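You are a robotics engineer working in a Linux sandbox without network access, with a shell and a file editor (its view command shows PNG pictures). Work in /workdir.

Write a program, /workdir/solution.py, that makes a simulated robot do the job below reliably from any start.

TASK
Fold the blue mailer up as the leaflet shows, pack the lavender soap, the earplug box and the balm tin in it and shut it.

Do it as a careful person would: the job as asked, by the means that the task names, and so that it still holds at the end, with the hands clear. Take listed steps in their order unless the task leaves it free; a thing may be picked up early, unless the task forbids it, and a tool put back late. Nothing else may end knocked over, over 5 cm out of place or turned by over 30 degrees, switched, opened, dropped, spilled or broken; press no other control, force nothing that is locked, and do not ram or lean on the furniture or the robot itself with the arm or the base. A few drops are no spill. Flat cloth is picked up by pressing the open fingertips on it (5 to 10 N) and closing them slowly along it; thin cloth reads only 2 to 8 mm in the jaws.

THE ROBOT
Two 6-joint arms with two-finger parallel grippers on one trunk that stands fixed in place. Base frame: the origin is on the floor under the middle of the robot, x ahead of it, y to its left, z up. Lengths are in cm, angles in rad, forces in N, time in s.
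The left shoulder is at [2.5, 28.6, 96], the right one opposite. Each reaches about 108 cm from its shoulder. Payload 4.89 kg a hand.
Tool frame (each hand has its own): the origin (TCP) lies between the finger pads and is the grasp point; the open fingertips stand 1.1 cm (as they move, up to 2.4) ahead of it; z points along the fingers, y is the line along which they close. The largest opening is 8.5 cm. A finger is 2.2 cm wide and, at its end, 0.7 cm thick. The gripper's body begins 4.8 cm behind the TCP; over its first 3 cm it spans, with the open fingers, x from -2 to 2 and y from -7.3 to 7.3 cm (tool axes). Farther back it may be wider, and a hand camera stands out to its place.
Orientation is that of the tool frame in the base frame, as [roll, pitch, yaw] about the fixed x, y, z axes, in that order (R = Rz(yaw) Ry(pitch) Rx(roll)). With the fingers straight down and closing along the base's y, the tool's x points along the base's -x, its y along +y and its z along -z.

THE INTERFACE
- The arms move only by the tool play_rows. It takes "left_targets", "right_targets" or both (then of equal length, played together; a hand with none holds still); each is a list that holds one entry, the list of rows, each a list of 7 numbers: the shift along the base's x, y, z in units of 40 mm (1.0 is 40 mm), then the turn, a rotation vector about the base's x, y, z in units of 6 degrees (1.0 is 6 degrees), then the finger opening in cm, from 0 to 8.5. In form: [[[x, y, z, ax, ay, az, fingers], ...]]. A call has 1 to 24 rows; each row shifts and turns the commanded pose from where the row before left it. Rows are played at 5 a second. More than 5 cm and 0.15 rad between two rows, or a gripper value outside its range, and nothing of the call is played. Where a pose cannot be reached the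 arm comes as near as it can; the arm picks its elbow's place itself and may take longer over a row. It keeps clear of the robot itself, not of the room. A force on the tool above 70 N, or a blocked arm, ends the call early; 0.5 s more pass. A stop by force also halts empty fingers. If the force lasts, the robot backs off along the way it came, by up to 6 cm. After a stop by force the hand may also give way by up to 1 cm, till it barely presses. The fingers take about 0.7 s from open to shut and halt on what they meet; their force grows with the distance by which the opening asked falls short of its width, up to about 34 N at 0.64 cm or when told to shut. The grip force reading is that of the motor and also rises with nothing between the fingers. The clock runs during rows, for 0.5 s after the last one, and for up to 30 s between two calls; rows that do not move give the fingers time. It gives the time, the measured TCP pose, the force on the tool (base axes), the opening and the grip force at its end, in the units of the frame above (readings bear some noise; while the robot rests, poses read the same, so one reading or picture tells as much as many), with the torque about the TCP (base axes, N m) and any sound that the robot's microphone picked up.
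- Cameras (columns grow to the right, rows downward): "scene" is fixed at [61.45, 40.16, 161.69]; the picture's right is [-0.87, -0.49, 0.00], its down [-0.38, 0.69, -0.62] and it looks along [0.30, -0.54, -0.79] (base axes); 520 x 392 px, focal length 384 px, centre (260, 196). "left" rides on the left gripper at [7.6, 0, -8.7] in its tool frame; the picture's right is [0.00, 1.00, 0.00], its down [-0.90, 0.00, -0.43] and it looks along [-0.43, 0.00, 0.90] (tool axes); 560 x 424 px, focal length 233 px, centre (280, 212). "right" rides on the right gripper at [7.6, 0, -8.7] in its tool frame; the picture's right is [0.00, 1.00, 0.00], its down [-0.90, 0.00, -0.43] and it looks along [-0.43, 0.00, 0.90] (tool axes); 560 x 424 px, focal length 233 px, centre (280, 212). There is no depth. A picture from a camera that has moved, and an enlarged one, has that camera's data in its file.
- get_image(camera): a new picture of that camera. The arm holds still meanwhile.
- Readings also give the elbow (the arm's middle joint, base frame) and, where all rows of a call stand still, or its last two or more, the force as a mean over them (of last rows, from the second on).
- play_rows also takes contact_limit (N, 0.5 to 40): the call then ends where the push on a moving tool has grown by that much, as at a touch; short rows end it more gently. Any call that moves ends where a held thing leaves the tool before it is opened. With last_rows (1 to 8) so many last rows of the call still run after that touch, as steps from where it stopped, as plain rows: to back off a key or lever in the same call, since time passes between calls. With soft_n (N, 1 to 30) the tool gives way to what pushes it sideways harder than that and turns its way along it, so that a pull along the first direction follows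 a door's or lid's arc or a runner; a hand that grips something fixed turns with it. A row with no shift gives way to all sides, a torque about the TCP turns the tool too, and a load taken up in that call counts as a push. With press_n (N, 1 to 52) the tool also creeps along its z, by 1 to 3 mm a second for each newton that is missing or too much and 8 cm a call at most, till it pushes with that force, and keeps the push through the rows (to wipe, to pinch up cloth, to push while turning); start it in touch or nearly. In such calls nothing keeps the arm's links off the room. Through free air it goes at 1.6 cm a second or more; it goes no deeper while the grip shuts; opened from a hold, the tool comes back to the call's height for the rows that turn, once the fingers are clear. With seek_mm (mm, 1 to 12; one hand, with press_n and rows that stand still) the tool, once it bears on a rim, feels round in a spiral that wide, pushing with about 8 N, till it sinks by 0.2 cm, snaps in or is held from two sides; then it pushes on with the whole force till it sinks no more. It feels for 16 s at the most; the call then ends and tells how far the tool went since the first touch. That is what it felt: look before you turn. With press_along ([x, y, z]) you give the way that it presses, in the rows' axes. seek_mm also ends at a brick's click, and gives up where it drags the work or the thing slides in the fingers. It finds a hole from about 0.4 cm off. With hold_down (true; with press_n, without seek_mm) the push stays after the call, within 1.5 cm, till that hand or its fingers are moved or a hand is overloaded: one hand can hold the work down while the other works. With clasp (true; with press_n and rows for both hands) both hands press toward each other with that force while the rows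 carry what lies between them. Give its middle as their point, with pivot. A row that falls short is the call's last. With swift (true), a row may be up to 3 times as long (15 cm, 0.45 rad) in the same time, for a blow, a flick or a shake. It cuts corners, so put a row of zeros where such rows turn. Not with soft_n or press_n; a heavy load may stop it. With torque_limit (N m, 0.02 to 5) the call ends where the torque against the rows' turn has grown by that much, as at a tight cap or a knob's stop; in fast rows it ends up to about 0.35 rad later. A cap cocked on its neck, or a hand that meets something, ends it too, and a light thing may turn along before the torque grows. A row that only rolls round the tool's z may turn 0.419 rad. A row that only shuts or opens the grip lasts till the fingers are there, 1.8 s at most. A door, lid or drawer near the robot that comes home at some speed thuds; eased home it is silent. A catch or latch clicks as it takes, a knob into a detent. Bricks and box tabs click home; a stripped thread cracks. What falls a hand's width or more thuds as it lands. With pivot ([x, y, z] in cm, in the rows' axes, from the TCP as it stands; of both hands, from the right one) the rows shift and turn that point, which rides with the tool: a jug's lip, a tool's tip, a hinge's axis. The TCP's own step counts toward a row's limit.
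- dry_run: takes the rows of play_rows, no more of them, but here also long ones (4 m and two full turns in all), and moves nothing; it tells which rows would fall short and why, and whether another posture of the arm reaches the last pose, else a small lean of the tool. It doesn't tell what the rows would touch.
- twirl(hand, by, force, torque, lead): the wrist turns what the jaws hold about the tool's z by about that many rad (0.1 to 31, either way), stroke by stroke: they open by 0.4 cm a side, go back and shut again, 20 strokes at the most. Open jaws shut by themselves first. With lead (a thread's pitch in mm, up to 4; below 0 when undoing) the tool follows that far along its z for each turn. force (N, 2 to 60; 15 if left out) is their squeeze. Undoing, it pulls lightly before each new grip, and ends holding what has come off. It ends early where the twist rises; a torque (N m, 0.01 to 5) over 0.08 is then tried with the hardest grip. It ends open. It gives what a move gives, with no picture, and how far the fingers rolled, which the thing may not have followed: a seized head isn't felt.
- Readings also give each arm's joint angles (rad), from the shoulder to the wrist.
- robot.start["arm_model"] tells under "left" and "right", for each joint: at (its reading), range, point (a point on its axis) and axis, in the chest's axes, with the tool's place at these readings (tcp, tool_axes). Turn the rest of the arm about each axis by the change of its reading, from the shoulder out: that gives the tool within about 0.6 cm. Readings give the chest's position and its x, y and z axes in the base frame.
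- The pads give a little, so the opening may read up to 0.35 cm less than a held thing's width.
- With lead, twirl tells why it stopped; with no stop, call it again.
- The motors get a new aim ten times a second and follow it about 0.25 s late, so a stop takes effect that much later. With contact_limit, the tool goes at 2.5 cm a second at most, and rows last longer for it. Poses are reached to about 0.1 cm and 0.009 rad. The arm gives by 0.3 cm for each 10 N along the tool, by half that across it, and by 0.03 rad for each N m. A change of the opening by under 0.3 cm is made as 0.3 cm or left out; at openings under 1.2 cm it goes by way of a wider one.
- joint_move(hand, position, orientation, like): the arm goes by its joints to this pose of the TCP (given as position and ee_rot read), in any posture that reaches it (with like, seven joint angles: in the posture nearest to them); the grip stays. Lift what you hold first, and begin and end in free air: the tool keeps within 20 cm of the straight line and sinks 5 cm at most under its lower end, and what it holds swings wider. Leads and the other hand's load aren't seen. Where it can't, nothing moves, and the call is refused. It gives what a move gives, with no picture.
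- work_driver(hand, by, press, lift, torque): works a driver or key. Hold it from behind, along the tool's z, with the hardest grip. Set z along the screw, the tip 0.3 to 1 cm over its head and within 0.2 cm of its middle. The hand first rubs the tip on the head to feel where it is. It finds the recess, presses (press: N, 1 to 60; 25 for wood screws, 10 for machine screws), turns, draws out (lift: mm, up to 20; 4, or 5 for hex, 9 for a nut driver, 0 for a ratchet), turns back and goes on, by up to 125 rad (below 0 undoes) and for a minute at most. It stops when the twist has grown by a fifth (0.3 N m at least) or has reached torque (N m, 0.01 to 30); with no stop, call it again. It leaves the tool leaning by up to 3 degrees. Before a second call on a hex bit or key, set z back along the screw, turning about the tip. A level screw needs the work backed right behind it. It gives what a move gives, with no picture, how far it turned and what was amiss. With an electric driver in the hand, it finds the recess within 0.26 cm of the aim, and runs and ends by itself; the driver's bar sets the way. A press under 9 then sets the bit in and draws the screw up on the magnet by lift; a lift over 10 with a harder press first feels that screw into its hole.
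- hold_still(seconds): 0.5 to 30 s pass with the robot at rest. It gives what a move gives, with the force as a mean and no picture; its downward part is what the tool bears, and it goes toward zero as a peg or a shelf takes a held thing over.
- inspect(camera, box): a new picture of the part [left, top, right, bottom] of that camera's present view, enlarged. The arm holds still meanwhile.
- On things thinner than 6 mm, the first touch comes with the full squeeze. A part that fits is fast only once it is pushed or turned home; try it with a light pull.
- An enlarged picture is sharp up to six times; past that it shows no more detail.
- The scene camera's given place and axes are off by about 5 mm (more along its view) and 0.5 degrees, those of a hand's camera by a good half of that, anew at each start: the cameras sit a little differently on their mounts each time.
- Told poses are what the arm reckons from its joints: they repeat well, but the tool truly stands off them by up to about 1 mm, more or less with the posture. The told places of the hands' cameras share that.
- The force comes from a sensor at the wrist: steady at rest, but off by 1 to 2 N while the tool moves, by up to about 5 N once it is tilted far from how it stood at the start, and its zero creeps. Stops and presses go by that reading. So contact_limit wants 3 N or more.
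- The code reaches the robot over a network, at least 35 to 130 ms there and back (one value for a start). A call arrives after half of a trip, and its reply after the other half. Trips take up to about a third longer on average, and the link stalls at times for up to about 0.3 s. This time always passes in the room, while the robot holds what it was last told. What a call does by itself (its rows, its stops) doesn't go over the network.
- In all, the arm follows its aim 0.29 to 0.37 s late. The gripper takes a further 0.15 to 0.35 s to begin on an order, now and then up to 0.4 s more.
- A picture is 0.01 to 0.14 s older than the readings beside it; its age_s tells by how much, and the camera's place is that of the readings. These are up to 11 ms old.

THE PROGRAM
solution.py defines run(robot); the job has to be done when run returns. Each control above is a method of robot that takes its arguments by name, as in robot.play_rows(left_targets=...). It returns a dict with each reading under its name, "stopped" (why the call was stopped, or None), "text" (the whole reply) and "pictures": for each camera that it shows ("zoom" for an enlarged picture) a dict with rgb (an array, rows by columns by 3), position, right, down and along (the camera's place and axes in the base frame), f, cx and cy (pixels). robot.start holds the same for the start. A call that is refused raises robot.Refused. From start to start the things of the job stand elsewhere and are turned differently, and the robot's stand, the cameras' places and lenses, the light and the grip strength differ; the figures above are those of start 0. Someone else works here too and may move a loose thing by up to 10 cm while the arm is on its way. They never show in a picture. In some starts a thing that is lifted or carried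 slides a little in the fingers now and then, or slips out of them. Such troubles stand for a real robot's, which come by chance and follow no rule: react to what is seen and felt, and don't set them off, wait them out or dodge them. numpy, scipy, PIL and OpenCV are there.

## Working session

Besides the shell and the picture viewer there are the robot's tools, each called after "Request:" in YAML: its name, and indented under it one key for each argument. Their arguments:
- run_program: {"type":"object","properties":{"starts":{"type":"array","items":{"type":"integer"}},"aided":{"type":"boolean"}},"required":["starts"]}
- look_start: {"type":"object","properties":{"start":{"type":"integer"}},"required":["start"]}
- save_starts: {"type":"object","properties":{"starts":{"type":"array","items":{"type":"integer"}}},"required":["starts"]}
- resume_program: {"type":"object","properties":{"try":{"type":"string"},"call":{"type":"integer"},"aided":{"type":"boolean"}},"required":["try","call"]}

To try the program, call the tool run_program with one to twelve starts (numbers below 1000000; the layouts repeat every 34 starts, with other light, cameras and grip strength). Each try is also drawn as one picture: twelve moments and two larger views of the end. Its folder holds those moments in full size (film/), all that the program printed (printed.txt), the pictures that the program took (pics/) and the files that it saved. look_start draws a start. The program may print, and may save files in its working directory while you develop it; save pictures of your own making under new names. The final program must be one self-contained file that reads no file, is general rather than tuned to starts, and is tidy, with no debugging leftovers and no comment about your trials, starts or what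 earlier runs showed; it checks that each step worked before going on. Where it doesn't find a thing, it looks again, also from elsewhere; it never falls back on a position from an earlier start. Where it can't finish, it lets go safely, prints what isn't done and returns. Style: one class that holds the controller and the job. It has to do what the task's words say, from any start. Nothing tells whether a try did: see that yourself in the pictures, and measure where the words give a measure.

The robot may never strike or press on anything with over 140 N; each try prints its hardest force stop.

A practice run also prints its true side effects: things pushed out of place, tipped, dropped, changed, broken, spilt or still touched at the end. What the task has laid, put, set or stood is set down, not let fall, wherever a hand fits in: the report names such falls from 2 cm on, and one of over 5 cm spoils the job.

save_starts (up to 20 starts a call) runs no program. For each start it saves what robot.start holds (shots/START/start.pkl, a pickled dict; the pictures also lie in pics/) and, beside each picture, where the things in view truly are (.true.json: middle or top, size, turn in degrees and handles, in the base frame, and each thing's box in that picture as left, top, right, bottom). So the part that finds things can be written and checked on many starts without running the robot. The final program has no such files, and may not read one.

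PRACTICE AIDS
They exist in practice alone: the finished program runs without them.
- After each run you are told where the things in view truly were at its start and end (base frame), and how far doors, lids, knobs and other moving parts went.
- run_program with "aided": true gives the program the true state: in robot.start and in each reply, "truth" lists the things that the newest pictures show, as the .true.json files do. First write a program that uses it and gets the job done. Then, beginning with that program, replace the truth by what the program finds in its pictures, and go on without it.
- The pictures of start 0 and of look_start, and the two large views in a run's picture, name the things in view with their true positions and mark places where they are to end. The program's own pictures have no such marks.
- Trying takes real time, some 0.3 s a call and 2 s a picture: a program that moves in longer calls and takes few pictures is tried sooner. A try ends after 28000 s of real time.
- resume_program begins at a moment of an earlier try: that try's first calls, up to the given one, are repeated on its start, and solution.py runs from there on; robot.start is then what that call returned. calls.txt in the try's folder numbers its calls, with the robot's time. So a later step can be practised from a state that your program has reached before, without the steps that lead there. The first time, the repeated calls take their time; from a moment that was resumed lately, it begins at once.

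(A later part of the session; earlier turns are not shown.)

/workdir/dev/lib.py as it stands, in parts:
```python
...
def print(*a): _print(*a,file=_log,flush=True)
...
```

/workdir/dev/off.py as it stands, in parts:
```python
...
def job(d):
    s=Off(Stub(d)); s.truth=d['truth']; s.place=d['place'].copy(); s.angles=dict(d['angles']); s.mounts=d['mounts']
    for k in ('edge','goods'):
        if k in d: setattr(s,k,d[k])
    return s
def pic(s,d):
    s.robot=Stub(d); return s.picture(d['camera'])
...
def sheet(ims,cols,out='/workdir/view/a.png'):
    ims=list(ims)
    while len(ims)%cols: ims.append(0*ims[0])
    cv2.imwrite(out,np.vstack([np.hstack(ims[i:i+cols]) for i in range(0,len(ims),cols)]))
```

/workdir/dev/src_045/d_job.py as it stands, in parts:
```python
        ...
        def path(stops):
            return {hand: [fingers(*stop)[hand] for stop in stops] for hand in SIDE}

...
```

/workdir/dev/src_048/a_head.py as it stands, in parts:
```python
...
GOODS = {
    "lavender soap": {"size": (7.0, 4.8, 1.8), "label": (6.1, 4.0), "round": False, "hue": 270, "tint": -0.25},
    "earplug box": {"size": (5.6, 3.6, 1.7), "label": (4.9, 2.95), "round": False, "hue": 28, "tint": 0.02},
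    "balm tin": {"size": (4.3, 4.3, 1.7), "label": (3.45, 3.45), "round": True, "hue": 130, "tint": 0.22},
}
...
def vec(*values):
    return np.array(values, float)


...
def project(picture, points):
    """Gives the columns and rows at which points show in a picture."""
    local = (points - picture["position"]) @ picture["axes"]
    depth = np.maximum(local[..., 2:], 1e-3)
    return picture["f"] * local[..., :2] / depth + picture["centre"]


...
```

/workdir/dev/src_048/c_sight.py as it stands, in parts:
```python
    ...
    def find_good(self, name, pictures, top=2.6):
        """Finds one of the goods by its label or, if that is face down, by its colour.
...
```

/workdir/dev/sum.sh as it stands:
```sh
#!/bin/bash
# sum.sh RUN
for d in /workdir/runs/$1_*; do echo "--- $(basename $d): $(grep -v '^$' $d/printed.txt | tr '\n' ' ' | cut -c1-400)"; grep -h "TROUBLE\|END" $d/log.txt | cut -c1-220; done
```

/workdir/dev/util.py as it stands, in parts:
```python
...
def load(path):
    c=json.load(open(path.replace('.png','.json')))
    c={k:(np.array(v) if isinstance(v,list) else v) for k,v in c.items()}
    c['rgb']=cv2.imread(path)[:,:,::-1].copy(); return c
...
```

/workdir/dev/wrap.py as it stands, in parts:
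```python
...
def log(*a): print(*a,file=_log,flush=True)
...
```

Request:
run_program:
  starts: [222,223,226,228,230,231]
  aided: true

```text
start 222: the program ran to its end; ended at 611 s after 286 calls; force stops 0; side effects: none; picture: runs/049_start222/film.png
truly, at the start (base frame, cm): blue mailer middle [70.0, -8.3, 74.1], turned -91.0 degrees; lavender soap middle [73.2, 30.3, 75.8], turned -165.0 degrees; blue mailer inside top [70.4, -8.3, 74.3], turned -91.0 degrees; earplug box middle [75.4, 21.8, 75.7], turned -165.0 degrees; balm tin middle [75.0, -44.2, 75.7], turned 133.0 degrees; long cork mat middle [74.3, 26.3, 74.4], turned -75.0 degrees; blue mailer right inner wall middle [69.8, -28.8, 74.1], turned to 0.0 degrees (shut 90.0, open 0.0); blue mailer left inner wall middle [70.2, 12.2, 74.2], turned to -0.0 degrees (shut 90.0, open 0.0); blue mailer right wall top middle [69.9, -24.7, 74.1], turned to 0.0 degrees (shut 90.0, open 0.0); small cork mat middle [75.0, -44.2, 74.4], turned -137.0 degrees; blue mailer left wall top middle [70.2, 8.1, 74.2], turned to 0.0 degrees (shut 90.0, open 0.0); blue mailer right outer wall middle [69.9, -20.5, 74.1], turned to -0.0 degrees (shut 90.0, open 0.0); blue mailer right front ear middle [61.1, -18.5, 74.1], turned to -0.0 degrees (shut 90.0, open 0.0); blue mailer left outer wall middle [70.1, 3.9, 74.2], turned to 0.0 degrees (shut 90.0, open 0.0); blue mailer left front ear middle [61.3, 2.0, 74.1], turned to -0.0 degrees (shut 90.0, open 0.0); blue mailer right back ear middle [78.8, -18.7, 74.1], turned to -0.0 degrees (shut 90.0, open 0.0)
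truly, at the end (base frame, cm): blue mailer left wall top middle [64.9, 4.0, 81.8], turned to 91.1 degrees (shut 90.0, open 0.0); blue mailer right wall top middle [64.7, -12.1, 81.8], turned to 91.8 degrees (shut 90.0, open 0.0); long cork mat middle [74.3, 26.3, 74.4], turned -75.0 degrees; blue mailer left outer wall middle [64.9, 4.3, 78.0], turned to 89.7 degrees (shut 90.0, open 0.0); blue mailer right outer wall middle [64.7, -12.4, 78.0], turned to 89.7 degrees (shut 90.0, open 0.0); blue mailer right lid wing middle [64.8, -11.2, 79.1], turned to 90.4 degrees (shut 90.0, open 0.0); blue mailer left lid wing middle [65.0, 3.1, 79.1], turned to 91.4 degrees (shut 90.0, open 0.0); blue mailer right inner wall middle [64.7, -11.7, 78.1], turned to 87.7 degrees (shut 90.0, open 0.0); small cork mat middle [75.0, -44.2, 74.4], turned -137.0 degrees; blue mailer lid middle [64.8, -4.0, 81.9], turned to 88.5 degrees (shut 90.0, open 0.0); blue mailer front wall middle [59.6, -4.0, 78.0], turned to 89.4 degrees (shut 90.0, open 0.0); blue mailer back wall middle [69.9, -4.1, 78.0], turned to 91.0 degrees (shut 90.0, open 0.0)
truly, parts that move: blue mailer right inner wall turns from 90 (shut) to 0 (open) degrees: 0 at the start, 0 to 109.7 on the way, 87.7 at the end; blue mailer left inner wall turns from 90 (shut) to 0 (open) degrees: -0 at the start, -0 to 109.1 on the way, 88.3 at the end; blue mailer right wall top turns from 90 (shut) to 0 (open) degrees: 0 at the start, 0 to 99.1 on the way, 91.8 at the end; blue mailer left wall top turns from 90 (shut) to 0 (open) degrees: 0 at the start, 0 to 99.4 on the way, 91.1 at the end; blue mailer right outer wall turns from 90 (shut) to 0 (open) degrees: -0 at the start, -0 to 90.4 on the way, 89.7 at the end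; blue mailer right front ear turns from 90 (shut) to 0 (open) degrees: -0 at the start, -1.3 to 172 on the way, 89.5 at the end; blue mailer left outer wall turns from 90 (shut) to 0 (open) degrees: 0 at the start, -0.4 to 90.3 on the way, 89.7 at the end; blue mailer left front ear turns from 90 (shut) to 0 (open) degrees: -0 at the start, -1.3 to 166.4 on the way, 89.6 at the end
The mailer is folded, packed and shut.

start 223: the program ran to its end; ended at 659 s after 300 calls; force stops 0; side effects: none; picture: runs/049_start223/film.png
truly, at the start (base frame, cm): blue mailer middle [72.9, -3.0, 74.1], turned -105.0 degrees; lavender soap middle [80.5, 27.9, 75.8], turned 51.0 degrees; blue mailer inside top [73.3, -3.1, 74.3], turned -105.0 degrees; earplug box middle [73.6, 33.4, 75.7], turned 51.0 degrees; balm tin middle [81.3, -41.4, 75.7], turned 92.0 degrees; long cork mat middle [77.2, 30.5, 74.4], turned 141.0 degrees; blue mailer right inner wall middle [67.6, -22.8, 74.1], turned to 0.0 degrees (shut 90.0, open 0.0); blue mailer right wall top middle [68.6, -18.8, 74.1], turned to 0.0 degrees (shut 90.0, open 0.0); blue mailer left inner wall middle [78.2, 16.8, 74.2], turned to -0.0 degrees (shut 90.0, open 0.0); blue mailer left front ear middle [67.0, 9.2, 74.1], turned to -0.0 degrees (shut 90.0, open 0.0); blue mailer right outer wall middle [69.7, -14.8, 74.1], turned to -0.0 degrees (shut 90.0, open 0.0); blue mailer left wall top middle [77.1, 12.8, 74.2], turned to 0.0 degrees (shut 90.0, open 0.0); blue mailer right front ear middle [61.7, -10.6, 74.1], turned to -0.0 degrees (shut 90.0, open 0.0); blue mailer left outer wall middle [76.0, 8.8, 74.2], turned to 0.0 degrees (shut 90.0, open 0.0); blue mailer right back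 ear middle [78.8, -15.2, 74.1], turned to -0.0 degrees (shut 90.0, open 0.0); small cork mat middle [81.3, -41.4, 74.4], turned -178.0 degrees
truly, at the end (base frame, cm): blue mailer right wall top middle [64.8, -12.0, 81.8], turned to 91.4 degrees (shut 90.0, open 0.0); blue mailer left wall top middle [64.9, 4.1, 81.8], turned to 90.7 degrees (shut 90.0, open 0.0); blue mailer right outer wall middle [64.8, -12.3, 78.0], turned to 89.7 degrees (shut 90.0, open 0.0); blue mailer left outer wall middle [64.9, 4.4, 78.0], turned to 89.7 degrees (shut 90.0, open 0.0); blue mailer right lid wing middle [65.1, -11.2, 79.0], turned to 89.4 degrees (shut 90.0, open 0.0); blue mailer left lid wing middle [65.1, 3.2, 78.9], turned to 91.0 degrees (shut 90.0, open 0.0); long cork mat middle [77.2, 30.5, 74.4], turned 141.0 degrees; blue mailer right inner wall middle [64.8, -11.6, 78.1], turned to 88.1 degrees (shut 90.0, open 0.0); blue mailer left inner wall middle [64.9, 3.7, 78.1], turned to 88.8 degrees (shut 90.0, open 0.0); small cork mat middle [81.3, -41.4, 74.4], turned -178.0 degrees; blue mailer lid middle [64.9, -4.0, 81.8], turned to 89.9 degrees (shut 90.0, open 0.0); blue mailer front wall middle [59.7, -3.9, 78.0], turned to 89.4 degrees (shut 90.0, open 0.0); blue mailer back wall middle [70.0, -4.0, 78.0], turned to 90.9 degrees (shut 90.0, open 0.0)
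truly, parts that move: blue mailer right inner wall turns from 90 (shut) to 0 (open) degrees: 0 at the start, 0 to 109.4 on the way, 88.1 at the end; blue mailer right wall top turns from 90 (shut) to 0 (open) degrees: 0 at the start, 0 to 99.1 on the way, 91.4 at the end; blue mailer left inner wall turns from 90 (shut) to 0 (open) degrees: -0 at the start, -0 to 109.5 on the way, 88.8 at the end; blue mailer left front ear turns from 90 (shut) to 0 (open) degrees: -0 at the start, -0 to 165.9 on the way, 89.5 at the end; blue mailer right outer wall turns from 90 (shut) to 0 (open) degrees: -0 at the start, -0 to 90.4 on the way, 89.7 at the end; blue mailer left wall top turns from 90 (shut) to 0 (open) degrees: 0 at the start, 0 to 99.7 on the way, 90.7 at the end; blue mailer right front ear turns from 90 (shut) to 0 (open) degrees: -0 at the start, -0 to 172 on the way, 89.5 at the end; blue mailer left outer wall turns from 90 (shut) to 0 (open) degrees: 0 at the start, -1.8 to 90.3 on the way, 89.7 at the end
The mailer is folded, packed and shut.

start 226: the program ran to its end; ended at 621 s after 286 calls; force stops 0; side effects: none; picture: runs/049_start226/film.png
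truly, at the start (base frame, cm): blue mailer middle [73.7, -18.7, 74.1], turned -82.0 degrees; lavender soap middle [81.4, 11.9, 75.8], turned -72.0 degrees; blue mailer inside top [74.0, -18.7, 74.3], turned -82.0 degrees; earplug box middle [89.8, 14.6, 75.7], turned -72.0 degrees; balm tin middle [85.5, -53.0, 75.7], turned -106.0 degrees; blue mailer left inner wall middle [70.8, 1.6, 74.2], turned to -0.0 degrees (shut 90.0, open 0.0); blue mailer left wall top middle [71.3, -2.5, 74.2], turned to 0.0 degrees (shut 90.0, open 0.0); blue mailer right front ear middle [66.3, -30.1, 74.1], turned to -0.0 degrees (shut 90.0, open 0.0); blue mailer left outer wall middle [71.9, -6.6, 74.2], turned to 0.0 degrees (shut 90.0, open 0.0); long cork mat middle [85.4, 13.2, 74.4], turned 18.0 degrees; blue mailer left front ear middle [63.4, -9.8, 74.1], turned to -0.0 degrees (shut 90.0, open 0.0); blue mailer front wall middle [64.8, -20.0, 74.1], turned to 0.0 degrees (shut 90.0, open 0.0); blue mailer left back ear middle [81.0, -7.3, 74.1], turned to 0.0 degrees (shut 90.0, open 0.0); blue mailer right outer wall middle [75.4, -30.8, 74.1], turned to -0.0 degrees (shut 90.0, open 0.0); blue mailer right wall top middle [76.0, -34.9, 74.1], turned to 0.0 degrees (shut 90.0, open 0.0); blue mailer right inner wall middle [76.5, -39.0, 74.1], turned to 0.0 degrees (shut 90.0, open 0.0)
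truly, at the end (base frame, cm): blue mailer right wall top middle [69.9, -21.3, 81.8], turned to 91.5 degrees (shut 90.0, open 0.0); blue mailer left wall top middle [69.8, -5.2, 81.8], turned to 90.7 degrees (shut 90.0, open 0.0); blue mailer right outer wall middle [69.9, -21.6, 78.0], turned to 89.7 degrees (shut 90.0, open 0.0); blue mailer left outer wall middle [69.8, -4.9, 78.0], turned to 89.7 degrees (shut 90.0, open 0.0); blue mailer right lid wing middle [70.1, -20.4, 78.9], turned to 90.8 degrees (shut 90.0, open 0.0); blue mailer left lid wing middle [70.0, -6.1, 78.9], turned to 90.8 degrees (shut 90.0, open 0.0); blue mailer right inner wall middle [69.9, -20.9, 78.1], turned to 87.9 degrees (shut 90.0, open 0.0); blue mailer left inner wall middle [69.8, -5.6, 78.1], turned to 88.7 degrees (shut 90.0, open 0.0); long cork mat middle [85.4, 13.2, 74.4], turned 18.0 degrees; small cork mat middle [85.5, -53.0, 74.4], turned -16.0 degrees; blue mailer lid middle [69.8, -13.2, 81.7], turned to 90.4 degrees (shut 90.0, open 0.0); blue mailer front wall middle [64.6, -13.3, 78.0], turned to 89.3 degrees (shut 90.0, open 0.0); blue mailer back wall middle [74.9, -13.2, 78.0], turned to 91.0 degrees (shut 90.0, open 0.0)
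truly, parts that move: blue mailer left inner wall turns from 90 (shut) to 0 (open) degrees: -0 at the start, -0 to 103.7 on the way, 88.7 at the end; blue mailer left wall top turns from 90 (shut) to 0 (open) degrees: 0 at the start, 0 to 99.2 on the way, 90.7 at the end; blue mailer right front ear turns from 90 (shut) to 0 (open) degrees: -0 at the start, -0 to 172 on the way, 89.5 at the end; blue mailer left outer wall turns from 90 (shut) to 0 (open) degrees: 0 at the start, -0.1 to 90.3 on the way, 89.7 at the end; blue mailer left front ear turns from 90 (shut) to 0 (open) degrees: -0 at the start, -0 to 167.3 on the way, 90 at the end; blue mailer front wall turns from 90 (shut) to 0 (open) degrees: 0 at the start, -6.5 to 134 on the way, 89.3 at the end; blue mailer left back ear turns from 90 (shut) to 0 (open) degrees: 0 at the start, -2.2 to 164.3 on the way, 90 at the end; blue mailer right outer wall turns from 90 (shut) to 0 (open) degrees: -0 at the start, -0 to 90.2 on the way, 89.7 at the end
The mailer is folded, packed and shut.

start 228: the program ran to its end; ended at 646 s after 298 calls; force stops 0; side effects: none; picture: runs/049_start228/film.png
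truly, at the start (base frame, cm): blue mailer middle [73.0, -18.8, 74.1], turned -75.0 degrees; lavender soap middle [81.5, 12.3, 75.8], turned -41.0 degrees; blue mailer inside top [73.4, -18.7, 74.3], turned -75.0 degrees; earplug box middle [87.3, 18.9, 75.7], turned -41.0 degrees; balm tin middle [91.6, -54.5, 75.7], turned -69.0 degrees; blue mailer right front ear middle [67.1, -31.0, 74.1], turned to -0.0 degrees (shut 90.0, open 0.0); blue mailer right wall top middle [77.2, -34.7, 74.1], turned to 0.0 degrees (shut 90.0, open 0.0); blue mailer right outer wall middle [76.1, -30.6, 74.1], turned to -0.0 degrees (shut 90.0, open 0.0); blue mailer right inner wall middle [78.2, -38.6, 74.1], turned to 0.0 degrees (shut 90.0, open 0.0); blue mailer front wall middle [64.3, -21.1, 74.1], turned to 0.0 degrees (shut 90.0, open 0.0); blue mailer right back ear middle [84.2, -26.5, 74.1], turned to -0.0 degrees (shut 90.0, open 0.0); blue mailer left front ear middle [61.8, -11.1, 74.1], turned to -0.0 degrees (shut 90.0, open 0.0); blue mailer back wall middle [81.7, -16.5, 74.1], turned to -0.0 degrees (shut 90.0, open 0.0); blue mailer left outer wall middle [69.9, -7.0, 74.2], turned to 0.0 degrees (shut 90.0, open 0.0); blue mailer right lid wing middle [92.7, -24.0, 74.1], turned to 0.0 degrees (shut 90.0, open 0.0); small cork mat middle [91.6, -54.5, 74.4], turned 21.0 degrees
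truly, at the end (base frame, cm): blue mailer right wall top middle [69.9, -21.2, 81.8], turned to 92.1 degrees (shut 90.0, open 0.0); blue mailer left wall top middle [69.8, -5.2, 81.9], turned to 89.9 degrees (shut 90.0, open 0.0); blue mailer right outer wall middle [69.9, -21.6, 78.0], turned to 89.7 degrees (shut 90.0, open 0.0); blue mailer left outer wall middle [69.8, -4.9, 78.0], turned to 89.7 degrees (shut 90.0, open 0.0); blue mailer right lid wing middle [70.0, -20.4, 79.0], turned to 90.5 degrees (shut 90.0, open 0.0); blue mailer left lid wing middle [70.0, -6.1, 79.0], turned to 91.4 degrees (shut 90.0, open 0.0); blue mailer left inner wall middle [69.8, -5.6, 78.1], turned to 89.6 degrees (shut 90.0, open 0.0); blue mailer right inner wall middle [69.9, -20.8, 78.1], turned to 87.3 degrees (shut 90.0, open 0.0); long cork mat middle [84.2, 15.5, 74.4], turned 49.0 degrees; blue mailer lid middle [69.9, -13.2, 81.8], turned to 89.2 degrees (shut 90.0, open 0.0); blue mailer front wall middle [64.7, -13.2, 78.0], turned to 89.4 degrees (shut 90.0, open 0.0); blue mailer back wall middle [74.9, -13.2, 78.0], turned to 90.9 degrees (shut 90.0, open 0.0); small cork mat middle [91.6, -54.5, 74.4], turned 21.0 degrees
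truly, parts that move: blue mailer right front ear turns from 90 (shut) to 0 (open) degrees: -0 at the start, -0.4 to 172 on the way, 89.5 at the end; blue mailer right wall top turns from 90 (shut) to 0 (open) degrees: 0 at the start, 0 to 98.9 on the way, 92.1 at the end; blue mailer right outer wall turns from 90 (shut) to 0 (open) degrees: -0 at the start, -0 to 90.4 on the way, 89.7 at the end; blue mailer right inner wall turns from 90 (shut) to 0 (open) degrees: 0 at the start, 0 to 109.3 on the way, 87.3 at the end; blue mailer front wall turns from 90 (shut) to 0 (open) degrees: 0 at the start, -6.7 to 134.4 on the way, 89.4 at the end; blue mailer right back ear turns from 90 (shut) to 0 (open) degrees: -0 at the start, -2.3 to 171.8 on the way, 89.5 at the end; blue mailer left front ear turns from 90 (shut) to 0 (open) degrees: -0 at the start, -0.4 to 164.7 on the way, 89.5 at the end; blue mailer back wall turns from 90 (shut) to 0 (open) degrees: -0 at the start, -0.8 to 135.7 on the way, 90.9 at the end
The mailer is folded, packed and shut.

start 230: the program ran to its end; ended at 664 s after 299 calls; force stops 0; side effects: none; picture: runs/049_start230/film.png
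truly, at the start (base frame, cm): blue mailer middle [74.5, -19.3, 74.1], turned -108.0 degrees; lavender soap middle [90.4, 14.8, 75.8], turned 71.0 degrees; blue mailer inside top [74.8, -19.4, 74.3], turned -108.0 degrees; earplug box middle [82.1, 17.7, 75.7], turned 71.0 degrees; balm tin middle [84.8, -56.5, 75.7], turned 52.0 degrees; blue mailer right inner wall middle [68.0, -38.7, 74.1], turned to 0.0 degrees (shut 90.0, open 0.0); blue mailer right wall top middle [69.3, -34.8, 74.1], turned to 0.0 degrees (shut 90.0, open 0.0); blue mailer right front ear middle [62.8, -26.2, 74.1], turned to -0.0 degrees (shut 90.0, open 0.0); blue mailer right outer wall middle [70.6, -30.9, 74.1], turned to -0.0 degrees (shut 90.0, open 0.0); blue mailer right back ear middle [79.6, -31.8, 74.1], turned to -0.0 degrees (shut 90.0, open 0.0); blue mailer front wall middle [66.0, -16.5, 74.1], turned to 0.0 degrees (shut 90.0, open 0.0); small cork mat middle [84.8, -56.5, 74.4], turned 142.0 degrees; blue mailer right lid wing middle [88.1, -34.4, 74.1], turned to 0.0 degrees (shut 90.0, open 0.0); blue mailer back wall middle [83.0, -22.1, 74.1], turned to -0.0 degrees (shut 90.0, open 0.0)
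truly, at the end (base frame, cm): blue mailer right wall top middle [70.1, -18.2, 81.8], turned to 93.5 degrees (shut 90.0, open 0.0); blue mailer left wall top middle [70.0, -2.2, 81.8], turned to 91.0 degrees (shut 90.0, open 0.0); blue mailer right outer wall middle [70.1, -18.5, 78.0], turned to 89.7 degrees (shut 90.0, open 0.0); blue mailer left outer wall middle [70.0, -1.8, 78.0], turned to 89.7 degrees (shut 90.0, open 0.0); blue mailer right lid wing middle [70.3, -17.4, 78.9], turned to 90.2 degrees (shut 90.0, open 0.0); blue mailer left lid wing middle [70.2, -3.0, 78.9], turned to 90.1 degrees (shut 90.0, open 0.0); blue mailer right inner wall middle [70.1, -17.8, 78.0], turned to 85.9 degrees (shut 90.0, open 0.0); blue mailer left inner wall middle [70.0, -2.5, 78.1], turned to 88.5 degrees (shut 90.0, open 0.0); long cork mat middle [86.4, 16.2, 74.4], turned 161.0 degrees; blue mailer lid middle [70.1, -10.2, 81.7], turned to 90.5 degrees (shut 90.0, open 0.0); small cork mat middle [84.8, -56.5, 74.4], turned 142.0 degrees; blue mailer front wall middle [64.8, -10.2, 78.0], turned to 89.4 degrees (shut 90.0, open 0.0); blue mailer back wall middle [75.1, -10.2, 78.0], turned to 90.9 degrees (shut 90.0, open 0.0)
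truly, parts that move: blue mailer right inner wall turns from 90 (shut) to 0 (open) degrees: 0 at the start, 0 to 99.9 on the way, 85.9 at the end; blue mailer right wall top turns from 90 (shut) to 0 (open) degrees: 0 at the start, 0 to 99.1 on the way, 93.5 at the end; blue mailer right front ear turns from 90 (shut) to 0 (open) degrees: -0 at the start, -0.1 to 172 on the way, 89.5 at the end; blue mailer right outer wall turns from 90 (shut) to 0 (open) degrees: -0 at the start, -0 to 90.4 on the way, 89.7 at the end; blue mailer right back ear turns from 90 (shut) to 0 (open) degrees: -0 at the start, -2.4 to 167.2 on the way, 89.5 at the end; blue mailer front wall turns from 90 (shut) to 0 (open) degrees: 0 at the start, -6.7 to 134.1 on the way, 89.4 at the end; blue mailer right lid wing turns from 90 (shut) to 0 (open) degrees: 0 at the start, 0 to 158.2 on the way, 90.2 at the end; blue mailer back wall turns from 90 (shut) to 0 (open) degrees: -0 at the start, -0.9 to 135.8 on the way, 90.9 at the end
The mailer is folded, packed and shut.

start 231: the program ran to its end; ended at 633 s after 298 calls; force stops 0; side effects: none; picture: runs/049_start231/film.png
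truly, at the start (base frame, cm): blue mailer middle [74.0, -5.6, 74.1], turned -89.0 degrees; lavender soap middle [89.0, 25.4, 75.8], turned 172.0 degrees; blue mailer inside top [74.4, -5.6, 74.3], turned -89.0 degrees; earplug box middle [87.8, 16.6, 75.7], turned 172.0 degrees; balm tin middle [67.6, -41.5, 75.7], turned 63.0 degrees; blue mailer left front ear middle [65.1, 4.6, 74.1], turned to -0.0 degrees (shut 90.0, open 0.0); blue mailer left inner wall middle [73.8, 14.9, 74.2], turned to -0.0 degrees (shut 90.0, open 0.0); blue mailer left wall top middle [73.9, 10.8, 74.2], turned to 0.0 degrees (shut 90.0, open 0.0); blue mailer left outer wall middle [73.9, 6.6, 74.2], turned to 0.0 degrees (shut 90.0, open 0.0); blue mailer right front ear middle [65.3, -15.9, 74.1], turned to -0.0 degrees (shut 90.0, open 0.0); blue mailer front wall middle [65.1, -5.7, 74.1], turned to 0.0 degrees (shut 90.0, open 0.0); blue mailer left back ear middle [82.8, 4.8, 74.1], turned to 0.0 degrees (shut 90.0, open 0.0); blue mailer right wall top middle [74.2, -21.9, 74.1], turned to 0.0 degrees (shut 90.0, open 0.0); blue mailer right outer wall middle [74.2, -17.8, 74.1], turned to -0.0 degrees (shut 90.0, open 0.0); blue mailer right inner wall middle [74.3, -26.0, 74.1], turned to 0.0 degrees (shut 90.0, open 0.0); small cork mat middle [67.6, -41.5, 74.4], turned 153.0 degrees
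truly, at the end (base frame, cm): small cork mat middle [67.6, -41.5, 74.4], turned 153.0 degrees; blue mailer left wall top middle [64.9, 0.7, 81.8], turned to 92.5 degrees (shut 90.0, open 0.0); blue mailer right wall top middle [64.8, -15.3, 81.8], turned to 91.9 degrees (shut 90.0, open 0.0); blue mailer left outer wall middle [64.9, 1.1, 78.0], turned to 89.7 degrees (shut 90.0, open 0.0); blue mailer right outer wall middle [64.8, -15.7, 78.0], turned to 89.7 degrees (shut 90.0, open 0.0); blue mailer left lid wing middle [65.1, -0.2, 79.0], turned to 91.5 degrees (shut 90.0, open 0.0); blue mailer right lid wing middle [65.0, -14.5, 79.0], turned to 89.9 degrees (shut 90.0, open 0.0); blue mailer left inner wall middle [64.9, 0.3, 78.1], turned to 87.0 degrees (shut 90.0, open 0.0); blue mailer right inner wall middle [64.8, -14.9, 78.1], turned to 87.5 degrees (shut 90.0, open 0.0); blue mailer lid middle [64.9, -7.3, 81.8], turned to 89.5 degrees (shut 90.0, open 0.0); blue mailer front wall middle [59.7, -7.3, 78.0], turned to 89.3 degrees (shut 90.0, open 0.0); long cork mat middle [88.4, 21.2, 74.4], turned -98.0 degrees; blue mailer back wall middle [70.0, -7.3, 78.0], turned to 91.0 degrees (shut 90.0, open 0.0)
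truly, parts that move: blue mailer left front ear turns from 90 (shut) to 0 (open) degrees: -0 at the start, -1.2 to 165.5 on the way, 89.9 at the end; blue mailer left inner wall turns from 90 (shut) to 0 (open) degrees: -0 at the start, -0 to 104.7 on the way, 87 at the end; blue mailer left wall top turns from 90 (shut) to 0 (open) degrees: 0 at the start, 0 to 99.1 on the way, 92.5 at the end; blue mailer left outer wall turns from 90 (shut) to 0 (open) degrees: 0 at the start, -1.5 to 90.3 on the way, 89.7 at the end; blue mailer right front ear turns from 90 (shut) to 0 (open) degrees: -0 at the start, -1.2 to 172 on the way, 89.5 at the end; blue mailer front wall turns from 90 (shut) to 0 (open) degrees: 0 at the start, -6.5 to 135 on the way, 89.3 at the end; blue mailer left back ear turns from 90 (shut) to 0 (open) degrees: 0 at the start, -2.5 to 165.4 on the way, 89.9 at the end; blue mailer right wall top turns from 90 (shut) to 0 (open) degrees: 0 at the start, 0 to 98.5 on the way, 91.9 at the end
The mailer is folded, packed and shut.
```

```bash
cd /workdir; dev/sum.sh 049; for d in runs/049_*; do echo "--- $d"; sed -n '/== shut/,$p' $d/log.txt | grep -v share | cut -c1-150 | grep -v "look \|confirm"; done
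```

```text
--- 049_start222: The mailer is folded, packed and shut. 
#285 t=610 END | L=88 F=91 LWg=91 RWg=90 | d 0.1 0.1 -0 | L -1 -1 0 w0.00 R -0 -2 1 w0.00
--- 049_start223: The mailer is folded, packed and shut. 
#216 t=466 TROUBLE the balm tin isn't in the tray |  | d -0.0 -0.3 -0 | L -0 -1 -1 w0.00 R 2 0 5 w0.00
#299 t=658 END | L=90 F=90 LWg=91 RWg=89 | d 0.1 -0.1 0 | L 0 -1 -0 w0.00 R 3 1 5 w0.00
--- 049_start226: The mailer is folded, packed and shut. 
#285 t=620 END | L=90 F=89 LWg=91 RWg=91 | d -0.0 0.2 -0 | L 1 1 -3 w0.00 R 0 0 -2 w0.00
--- 049_start228: The mailer is folded, packed and shut. 
#297 t=645 END | L=89 F=90 LWg=91 RWg=90 | d 0.0 0.2 -0 | L -4 1 1 w0.00 R 1 0 6 w0.00
--- 049_start230: The mailer is folded, packed and shut. 
#298 t=663 END | L=90 F=89 LWg=90 RWg=90 | d 0.0 0.0 -0 | L -3 0 0 w0.00 R 0 2 -2 w0.00
--- 049_start231: The mailer is folded, packed and shut. 
#297 t=632 END | L=90 F=90 LWg=92 RWg=90 | d 0.1 -0.1 0 | L 2 -2 0 w0.00 R 0 0 1 w0.00
--- runs/049_start222
== shut  #251
#261 t=550 squared | F=72 LWg=91 RWg=90 | d -0.0 0.0 -1 | L -0 0 0 w6.35 R -1 -1 0 w0.00
#263 t=553 held | F=72 LWg=91 RWg=90 | d -0.0 0.0 -1 | L -3 0 17 w6.54 R -1 -1 1 w0.00
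#264 t=554 held | F=72 LWg=91 RWg=90 | d -0.0 0.0 -1 | L -3 0 19 w6.57 R -1 -1 1 w0.00
#266 t=562 lid over | L=76 F=72 LWg=91 RWg=90 | d -0.0 0.0 -1 | L -3 -0 19 w6.57 R 0 0 2 w0.00
#268 t=569 creased | L=44 F=72 LWg=91 RWg=90 | d -0.0 0.0 -1 | L -3 -0 19 w6.57 R 0 -1 1 w0.00
#269 t=573 steered | L=60 F=116 LWg=91 RWg=90 | d -0.0 0.0 -1 | L -3 0 19 w6.57 R -2 -1 2 w0.00
#271 t=576 tucked 105.0 | L=58 F=108 LWg=91 RWg=90 | d -0.0 0.0 -1 | L -3 0 19 w6.57 R -1 -0 0 w0.00
#274 t=582 pressed | L=88 F=91 LWg=91 RWg=90 | d -0.0 0.0 -1 | L -3 0 19 w6.57 R 2 0 3 w0.00
   #277 stopped in row 5 (left hand): the held thing left the tool; the commanded pose is now the measured one 
#285 t=610 END | L=88 F=91 LWg=91 RWg=90 | d 0.1 0.1 -0 | L -1 -1 0 w0.00 R -0 -2 1 w0.00
--- runs/049_start223
== shut  #265
#275 t=596 squared | F=73 LWg=91 RWg=90 | d 0.0 -0.1 0 | L 0 1 0 w6.37 R 2 0 2 w0.00
#277 t=600 held | F=73 LWg=91 RWg=89 | d 0.0 -0.1 0 | L -2 0 17 w6.54 R 2 1 2 w0.00
#278 t=601 held | F=73 LWg=91 RWg=89 | d 0.0 -0.1 0 | L -2 0 22 w6.51 R 2 0 2 w0.00
#280 t=609 lid over | L=76 F=73 LWg=91 RWg=89 | d 0.0 -0.1 0 | L -2 -0 22 w6.51 R 2 2 3 w0.00
#282 t=617 creased | L=45 F=73 LWg=91 RWg=89 | d 0.0 -0.1 0 | L -2 -0 22 w6.51 R 1 1 2 w0.00
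#283 t=621 steered | L=60 F=116 LWg=91 RWg=89 | d 0.0 -0.1 0 | L -2 0 22 w6.51 R -1 0 3 w0.00
#285 t=624 tucked 108 | L=59 F=108 LWg=91 RWg=89 | d 0.0 -0.1 0 | L -1 -0 21 w6.51 R 1 2 1 w0.00
#288 t=630 pressed | L=90 F=90 LWg=91 RWg=89 | d 0.0 -0.1 0 | L -2 0 22 w6.51 R 2 2 4 w0.00
   #291 stopped in row 6 (left hand): the held thing left the tool; the commanded pose is now the measured one 
#299 t=658 END | L=90 F=90 LWg=91 RWg=89 | d 0.1 -0.1 0 | L 0 -1 -0 w0.00 R 3 1 5 w0.00
--- runs/049_start226
== shut  #251
#261 t=561 squared | F=72 LWg=91 RWg=91 | d 0.0 -0.0 -0 | L 0 2 -1 w6.36 R -0 0 -1 w0.00
#263 t=564 held | F=72 LWg=91 RWg=91 | d 0.0 -0.0 -0 | L -1 1 14 w6.53 R -0 1 -1 w0.00
#264 t=566 held | F=72 LWg=91 RWg=91 | d 0.0 -0.0 -0 | L -2 1 19 w6.53 R -1 0 -1 w0.00
#266 t=574 lid over | L=77 F=72 LWg=91 RWg=91 | d 0.0 -0.0 -0 | L -2 2 19 w6.53 R -1 1 1 w0.00
#268 t=581 creased | L=45 F=72 LWg=91 RWg=91 | d 0.0 -0.0 -0 | L -2 1 20 w6.57 R -1 -1 -0 w0.00
#269 t=585 steered | L=60 F=114 LWg=91 RWg=91 | d 0.0 -0.0 -0 | L -2 1 20 w6.57 R -2 -0 -1 w0.00
#271 t=588 tucked 108 | L=60 F=108 LWg=91 RWg=91 | d 0.0 -0.0 -0 | L -2 1 20 w6.57 R 0 1 -1 w0.00
#274 t=594 pressed | L=90 F=89 LWg=91 RWg=91 | d 0.0 -0.0 -0 | L -2 1 20 w6.57 R 0 1 2 w0.00
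   #277 stopped in row 6 (left hand): the held thing left the tool; the commanded pose is now the measured one 
#285 t=620 END | L=90 F=89 LWg=91 RWg=91 | d -0.0 0.2 -0 | L 1 1 -3 w0.00 R 0 0 -2 w0.00
--- runs/049_start228
== shut  #263
#273 t=583 squared | F=72 LWg=91 RWg=91 | d -0.1 -0.1 -0 | L -2 1 0 w6.34 R 0 -0 2 w0.00
#275 t=586 held | F=72 LWg=91 RWg=90 | d -0.1 -0.1 -0 | L -4 0 17 w6.48 R 1 -0 2 w0.00
#276 t=587 held | F=72 LWg=91 RWg=90 | d -0.1 -0.1 -0 | L -4 -0 20 w6.55 R 1 0 3 w0.00
#278 t=595 lid over | L=76 F=72 LWg=91 RWg=90 | d -0.1 -0.1 -0 | L -4 0 20 w6.55 R 1 0 4 w0.00
#280 t=603 creased | L=45 F=72 LWg=91 RWg=90 | d -0.1 -0.1 -0 | L -4 0 20 w6.55 R 0 -0 2 w0.00
#281 t=607 steered | L=61 F=116 LWg=91 RWg=90 | d -0.1 -0.1 -0 | L -4 0 20 w6.55 R -1 0 4 w0.00
#283 t=612 tucked 108 | L=60 F=108 LWg=91 RWg=90 | d -0.0 -0.1 -0 | L -4 1 20 w6.52 R 1 1 2 w0.00
#286 t=618 pressed | L=89 F=90 LWg=91 RWg=90 | d -0.0 -0.1 -0 | L -4 1 20 w6.52 R 2 1 5 w0.00
   #289 stopped in row 5 (left hand): the held thing left the tool; the commanded pose is now the measured one 
#297 t=645 END | L=89 F=90 LWg=91 RWg=90 | d 0.0 0.2 -0 | L -4 1 1 w0.00 R 1 0 6 w0.00
--- runs/049_start230
== shut  #264
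#274 t=602 squared | F=72 LWg=90 RWg=90 | d 0.0 0.0 1 | L -1 1 -0 w6.33 R 0 1 -1 w0.00
#276 t=606 held | F=72 LWg=90 RWg=90 | d 0.0 -0.1 -0 | L -3 1 18 w6.44 R -0 1 -1 w0.00
#277 t=607 held | F=72 LWg=90 RWg=90 | d 0.0 -0.1 -0 | L -3 1 20 w6.47 R -0 1 -1 w0.00
#279 t=615 lid over | L=76 F=72 LWg=90 RWg=90 | d 0.0 -0.1 -0 | L -4 -0 20 w6.47 R -0 1 1 w0.00
#281 t=623 creased | L=45 F=72 LWg=90 RWg=90 | d 0.0 -0.1 -0 | L -4 0 21 w6.47 R 0 0 1 w0.00
#282 t=627 steered | L=61 F=115 LWg=90 RWg=90 | d 0.0 -0.1 -0 | L -4 0 20 w6.47 R -1 -0 2 w0.00
#284 t=630 tucked 108 | L=60 F=108 LWg=90 RWg=90 | d 0.0 -0.1 -0 | L -4 0 20 w6.47 R -0 0 -0 w0.00
#287 t=636 pressed | L=91 F=89 LWg=90 RWg=90 | d 0.0 -0.1 -0 | L -4 0 20 w6.47 R 1 1 2 w0.00
   #290 stopped in row 6 (left hand): the held thing left the tool; the commanded pose is now the measured one 
#298 t=663 END | L=90 F=89 LWg=90 RWg=90 | d 0.0 0.0 -0 | L -3 0 0 w0.00 R 0 2 -2 w0.00
--- runs/049_start231
== shut  #263
#273 t=571 squared | F=72 LWg=92 RWg=90 | d 0.1 -0.0 0 | L 1 1 0 w6.36 R -1 -1 0 w0.00
#275 t=575 held | F=72 LWg=92 RWg=90 | d 0.1 -0.0 0 | L -2 1 18 w6.53 R -0 -1 0 w0.00
#276 t=576 held | F=72 LWg=92 RWg=90 | d 0.1 -0.0 0 | L -3 0 22 w6.53 R -1 -1 0 w0.00
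#278 t=584 lid over | L=77 F=72 LWg=92 RWg=90 | d 0.1 -0.0 0 | L -1 -0 21 w6.47 R 1 -1 2 w0.00
#280 t=592 creased | L=45 F=72 LWg=92 RWg=90 | d 0.1 -0.0 0 | L -2 -0 22 w6.47 R -1 -1 1 w0.00
#281 t=596 steered | L=60 F=115 LWg=92 RWg=90 | d 0.1 -0.0 0 | L -1 0 21 w6.47 R -2 -1 2 w0.00
#283 t=599 tucked 110.0 | L=59 F=108 LWg=92 RWg=90 | d 0.1 -0.0 0 | L -2 -0 22 w6.47 R -1 0 0 w0.00
#286 t=604 pressed | L=90 F=90 LWg=92 RWg=90 | d 0.1 -0.0 0 | L -1 0 21 w6.47 R 1 -1 3 w0.00
   #289 stopped in row 6 (left hand): the held thing left the tool; the commanded pose is now the measured one 
#297 t=632 END | L=90 F=90 LWg=92 RWg=90 | d 0.1 -0.1 0 | L 2 -2 0 w0.00 R 0 0 1 w0.00
```

View /workdir/runs/049_start230/film.png

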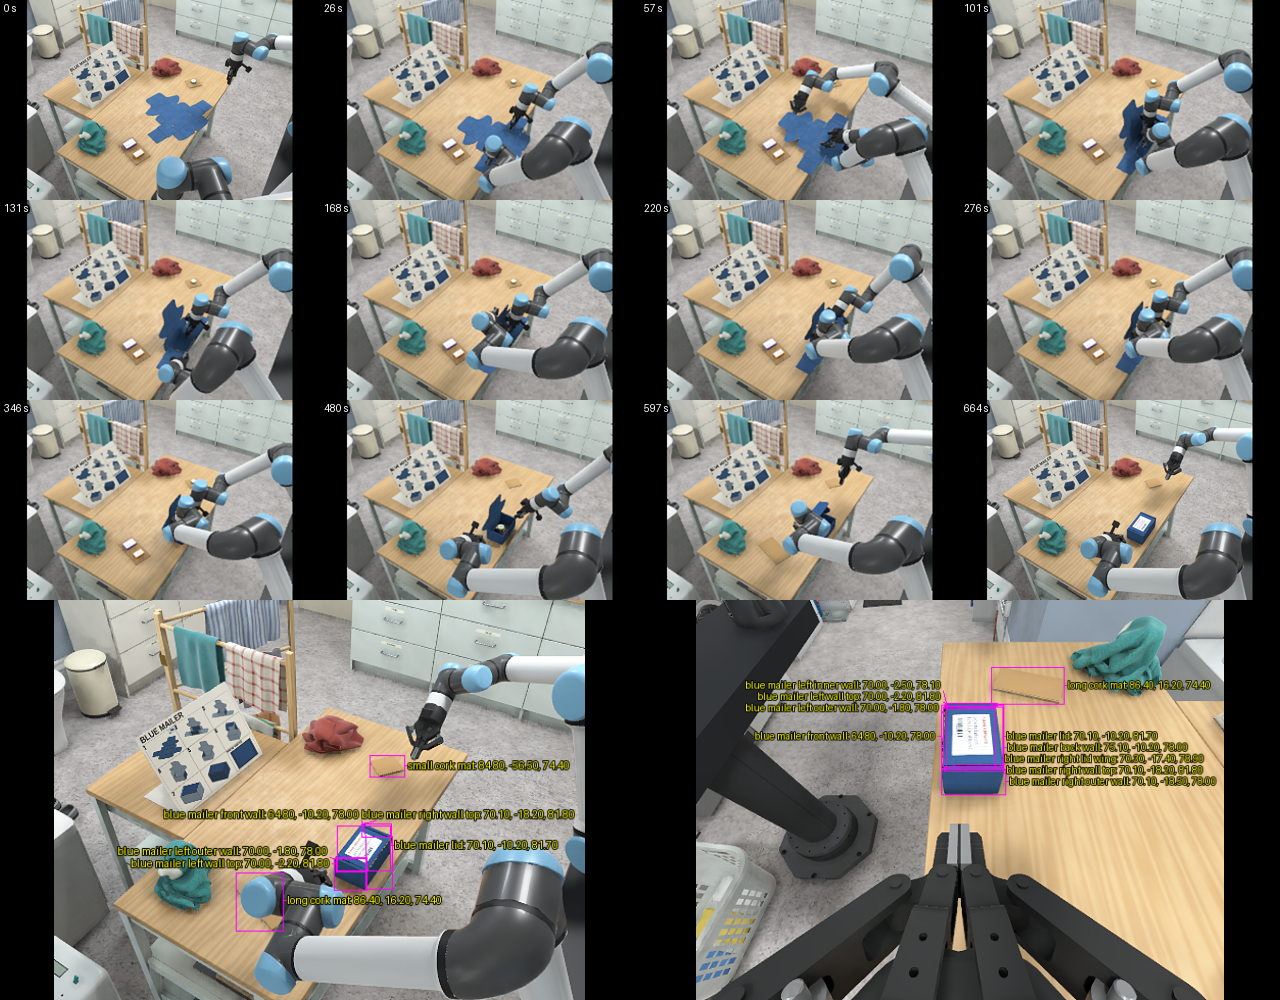

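```bash
cd /workdir; sed -n '/balm tin/,/== crease_flap/p' runs/049_start223/log.txt | cut -c1-170; ls runs/049_start223/*.pkl | tail -28 | tr '\n' ' '; cat dev/off.py | head -40; cat /tmp/v2.py
```

```text
== pack ('balm tin',) #195
#198 t=435 balm tin seen [ 81.35 -41.3   89.86] |  | d -0.0 -0.2 0 | L 0 -0 0 w0.00 R 0 1 1 w6.68
#200 t=437 balm tin seen [ 81.33 -41.33  47.63] |  | d -0.0 -0.2 0 | L 0 -0 -0 w0.00 R 0 0 1 w6.68
   #202 stopped in row 10 (right hand): touch; the commanded pose now lies on the row's line, as far along as the tool got 
#202 t=442 ground 1.07 |  | d -0.0 -0.2 0 | L -0 -1 0 w0.00 R 0 0 2 w6.68
#204 t=445 gripped |  | d -0.0 -0.2 0 | L 0 -1 -0 w0.00 R 0 0 1 w4.30
   share 0.95
#208 t=450 look FW=88 BW=88 L=3 |  | d -0.0 -0.3 -0 | L -0 -1 -0 w0.00 R 0 0 1 w4.30
   #211 stopped in row 7 (right hand): touch; the commanded pose now lies on the row's line, as far along as the tool got 
#211 t=458 down |  | d -0.0 -0.3 -0 | L 0 -1 0 w0.00 R 0 0 2 w4.30
#216 t=466 in tray None |  | d -0.0 -0.3 -0 | L -0 -1 -1 w0.00 R 2 0 5 w0.00
#216 t=466 in tray None |  | d -0.0 -0.3 -0 | L -0 -1 -1 w0.00 R 2 0 5 w0.00
#216 t=466 TROUBLE the balm tin isn't in the tray |  | d -0.0 -0.3 -0 | L -0 -1 -1 w0.00 R 2 0 5 w0.00
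   share 0.92
#219 t=468 look FW=88 BW=88 L=3 |  | d -0.0 -0.2 0 | L 0 -1 0 w0.00 R 3 0 5 w0.00
#222 t=476 in tray [ 65.19  -3.71 -54.48] |  | d -0.0 -0.2 0 | L -0 -1 -0 w0.00 R 2 0 6 w0.00
== crease_flap  #222
runs/049_start223/shot174.pkl runs/049_start223/shot176.pkl runs/049_start223/shot184.pkl runs/049_start223/shot191.pkl runs/049_start223/shot194.pkl runs/049_start223/shot195.pkl runs/049_start223/shot198.pkl runs/049_start223/shot200.pkl runs/049_start223/shot208.pkl runs/049_start223/shot215.pkl runs/049_start223/shot218.pkl runs/049_start223/shot219.pkl runs/049_start223/shot221.pkl runs/049_start223/shot224.pkl runs/049_start223/shot240.pkl runs/049_start223/shot247.pkl runs/049_start223/shot249.pkl runs/049_start223/shot251.pkl runs/049_start223/shot263.pkl runs/049_start223/shot265.pkl runs/049_start223/shot269.pkl runs/049_start223/shot270.pkl runs/049_start223/shot273.pkl runs/049_start223/shot285.pkl runs/049_start223/shot295.pkl runs/049_start223/shot298.pkl runs/049_start223/shot299.pkl runs/049_start223/shot300.pkl """offline use of the vision on saved shots"""
import sys,os,glob,pickle; sys.path.insert(0,'/workdir'); sys.path.insert(0,'/workdir/dev')
os.makedirs('/tmp/fk',exist_ok=True); os.chdir('/tmp/fk')
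import numpy as np, cv2, solution as S
from solution import *
class Stub:
    def __init__(r,d): r.start=dict(d['reading']); r.d=d
    def get_image(r,camera): return dict(r.d['reading'],pictures={camera:r.d['shot']},text='')
class Off(S.Dev):
    call=S.MailerJob.call
def shots(run): return {int(f[-7:-4]):pickle.load(open(f,'rb')) for f in sorted(glob.glob(f'/workdir/runs/{run}/shot*.pkl'))}
def job(d):
    s=Off(Stub(d)); s.truth=d['truth']; s.place=d['place'].copy(); s.angles=dict(d['angles']); s.mounts=d['mounts']
    for k in ('edge','goods'):
        if k in d: setattr(s,k,d[k])
    return s
def pic(s,d):
    s.robot=Stub(d); return s.picture(d['camera'])
def draw(s,p,reach=3,scale=1):
    fr=panel_frames(s.place,s.table,s.angles.values()); p=s.mounted(p,s.mounts)
    im=np.uint8(p['rgb'][:,:,::-1]*(0.6+0.4*p['free'][...,None])).copy()
    im=cv2.resize(im,None,fx=scale,fy=scale,interpolation=cv2.INTER_CUBIC)
    px=(project(p,panel_points(fr,CORNERS,p['position']))+.5)*scale-.5
    for i in range(len(PANELS)): cv2.polylines(im,[np.int32(np.clip(px[CORNERS[:,0]==i],-9e3,9e3)*8)],True,(0,255,255),1,cv2.LINE_AA,3)
    r,q,n,due=s.match_rims(p,fr,reach)
    for a in (q+.5)*scale-.5: cv2.circle(im,tuple(np.int32(a*8)),12,(0,0,255),-1,cv2.LINE_AA,3)
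    cv2.putText(im,f'{len(r)}/{due}',(5,20),0,0.7,(0,0,255),2)
    return im
def sheet(ims,cols,out='/workdir/view/a.png'):
    ims=list(ims)
    while len(ims)%cols: ims.append(0*ims[0])
    cv2.imwrite(out,np.vstack([np.hstack(ims[i:i+cols]) for i in range(0,len(ims),cols)]))
import sys; sys.path.insert(0,'/workdir/dev')
from off import *
run=sys.argv[1]; D=shots(run); ims=[]
for k in map(int,sys.argv[2:]):
    d=D[k]; s=job(d); P=pic(s,d); ims.append(draw(s,P,scale=1.2)[20:400,90:600])
sheet(ims,3)
```

```bash
cd /workdir; cat > /tmp/it.py <<'E'
import sys; sys.path.insert(0,'/workdir/dev')
from off import *
import re
ims=[]
for run in sorted(glob.glob('/workdir/runs/04[59]_*')):
    name=None
    for l in open(run+'/log.txt'):
        m=re.match(r"== pack \('(.*)',",l)
        if m: name=m[1]
        m=re.match(r'#(\d+) t=\d+ in tray',l)
        if m:
            k=int(m[1])-1; d=pickle.load(open(f'{run}/shot{k:03d}.pkl','rb')); s=job(d); P=pic(s,d)
            top=d.get('stack',{'lavender soap':.3,'earplug box':2.1,'balm tin':3.8}[name])+GOODS[name]['size'][2]
            s.find_good(name,[P],top); f=sorted(s.dev_found,key=lambda c:c[0])
            print(run[-3:],k,name,[(round(c[0],2)) for c in f[:4]])
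            if name=='balm tin':
                c=project(P,vec(*s.place[:2],74+top)).astype(int); ims.append(cv2.resize(np.uint8(P['rgb'][max(0,c[1]-70):c[1]+70,c[0]-90:c[0]+90,::-1]),(240,187)))
sheet(ims,5)
E
python3 /tmp/it.py
```

```text
212 178 lavender soap [np.float64(0.09), np.float64(0.15), np.float64(0.15), np.float64(0.23)]
212 202 earplug box [np.float64(0.21), np.float64(0.24), np.float64(0.4), np.float64(0.44)]
212 226 balm tin [np.float64(0.23), np.float64(0.4), 1.0, np.float64(5.46)]
216 196 lavender soap [np.float64(0.16), np.float64(0.18), np.float64(0.21), np.float64(0.24)]
216 220 earplug box [np.float64(0.24), np.float64(0.26), np.float64(0.31), np.float64(0.4)]
216 244 balm tin [np.float64(0.36), 1.0, np.float64(1.75), np.float64(5.51)]
217 179 lavender soap [np.float64(0.19), np.float64(0.19), np.float64(0.22), np.float64(0.27)]
217 203 earplug box [np.float64(0.23), np.float64(0.27), np.float64(0.34), np.float64(0.43)]
217 227 balm tin [np.float64(0.18), np.float64(0.28), 1.0, np.float64(1.49)]
218 160 lavender soap [np.float64(0.16), np.float64(0.18), np.float64(0.19), np.float64(0.29)]
218 184 earplug box [np.float64(0.25), np.float64(0.29), np.float64(0.37), np.float64(0.9)]
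218 208 balm tin [np.float64(0.12), np.float64(0.42), np.float64(0.52), 1.0]
220 223 lavender soap [np.float64(0.12), np.float64(0.22), np.float64(0.22), np.float64(0.23)]
220 247 earplug box [np.float64(0.14), np.float64(0.17), np.float64(0.21), np.float64(0.29)]
220 271 balm tin [np.float64(0.29), np.float64(0.4), np.float64(0.44), 1.0]
221 173 lavender soap [np.float64(0.08), np.float64(0.18), np.float64(0.24), np.float64(0.41)]
221 197 earplug box [np.float64(0.27), np.float64(0.43), np.float64(0.61), np.float64(0.78)]
221 221 balm tin [np.float64(0.23), np.float64(0.4), 1.0, np.float64(5.11)]
222 156 lavender soap [np.float64(0.18), np.float64(0.21), np.float64(0.22), np.float64(0.41)]
222 180 earplug box [np.float64(0.18), np.float64(0.22), np.float64(0.29), np.float64(0.35)]
222 204 balm tin [np.float64(0.23), 1.0, np.float64(9.68)]
223 167 lavender soap [np.float64(0.18), np.float64(0.2), np.float64(0.21), np.float64(0.35)]
223 191 earplug box [np.float64(0.2), np.float64(0.25), np.float64(0.26), np.float64(0.36)]
223 215 balm tin [1.0]
223 215 balm tin [1.0]
223 221 balm tin [np.float64(0.24), np.float64(0.34), np.float64(0.39), np.float64(0.51)]
226 156 lavender soap [np.float64(0.11), np.float64(0.11), np.float64(0.23), np.float64(0.34)]
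226 180 earplug box [np.float64(0.17), np.float64(0.3), np.float64(0.3), np.float64(0.48)]
226 204 balm tin [np.float64(0.35), np.float64(0.41), 1.0, np.float64(1.67)]
228 168 lavender soap [np.float64(0.13), np.float64(0.14), np.float64(0.18), np.float64(0.25)]
228 192 earplug box [np.float64(0.24), np.float64(0.29), np.float64(0.33), np.float64(0.38)]
228 216 balm tin [np.float64(0.24), np.float64(0.33), np.float64(0.43), 1.0]
230 169 lavender soap [np.float64(0.14), np.float64(0.17), np.float64(0.18), np.float64(0.19)]
230 193 earplug box [np.float64(0.11), np.float64(0.15), np.float64(0.22), np.float64(0.29)]
230 217 balm tin [np.float64(0.32), np.float64(0.34), np.float64(0.55), 1.0]
231 168 lavender soap [np.float64(0.15), np.float64(0.16), np.float64(0.18), np.float64(0.24)]
231 192 earplug box [np.float64(0.25), np.float64(0.26), np.float64(0.31), np.float64(0.43)]
231 216 balm tin [np.float64(0.3), np.float64(0.39), 1.0, np.float64(4.68)]
```

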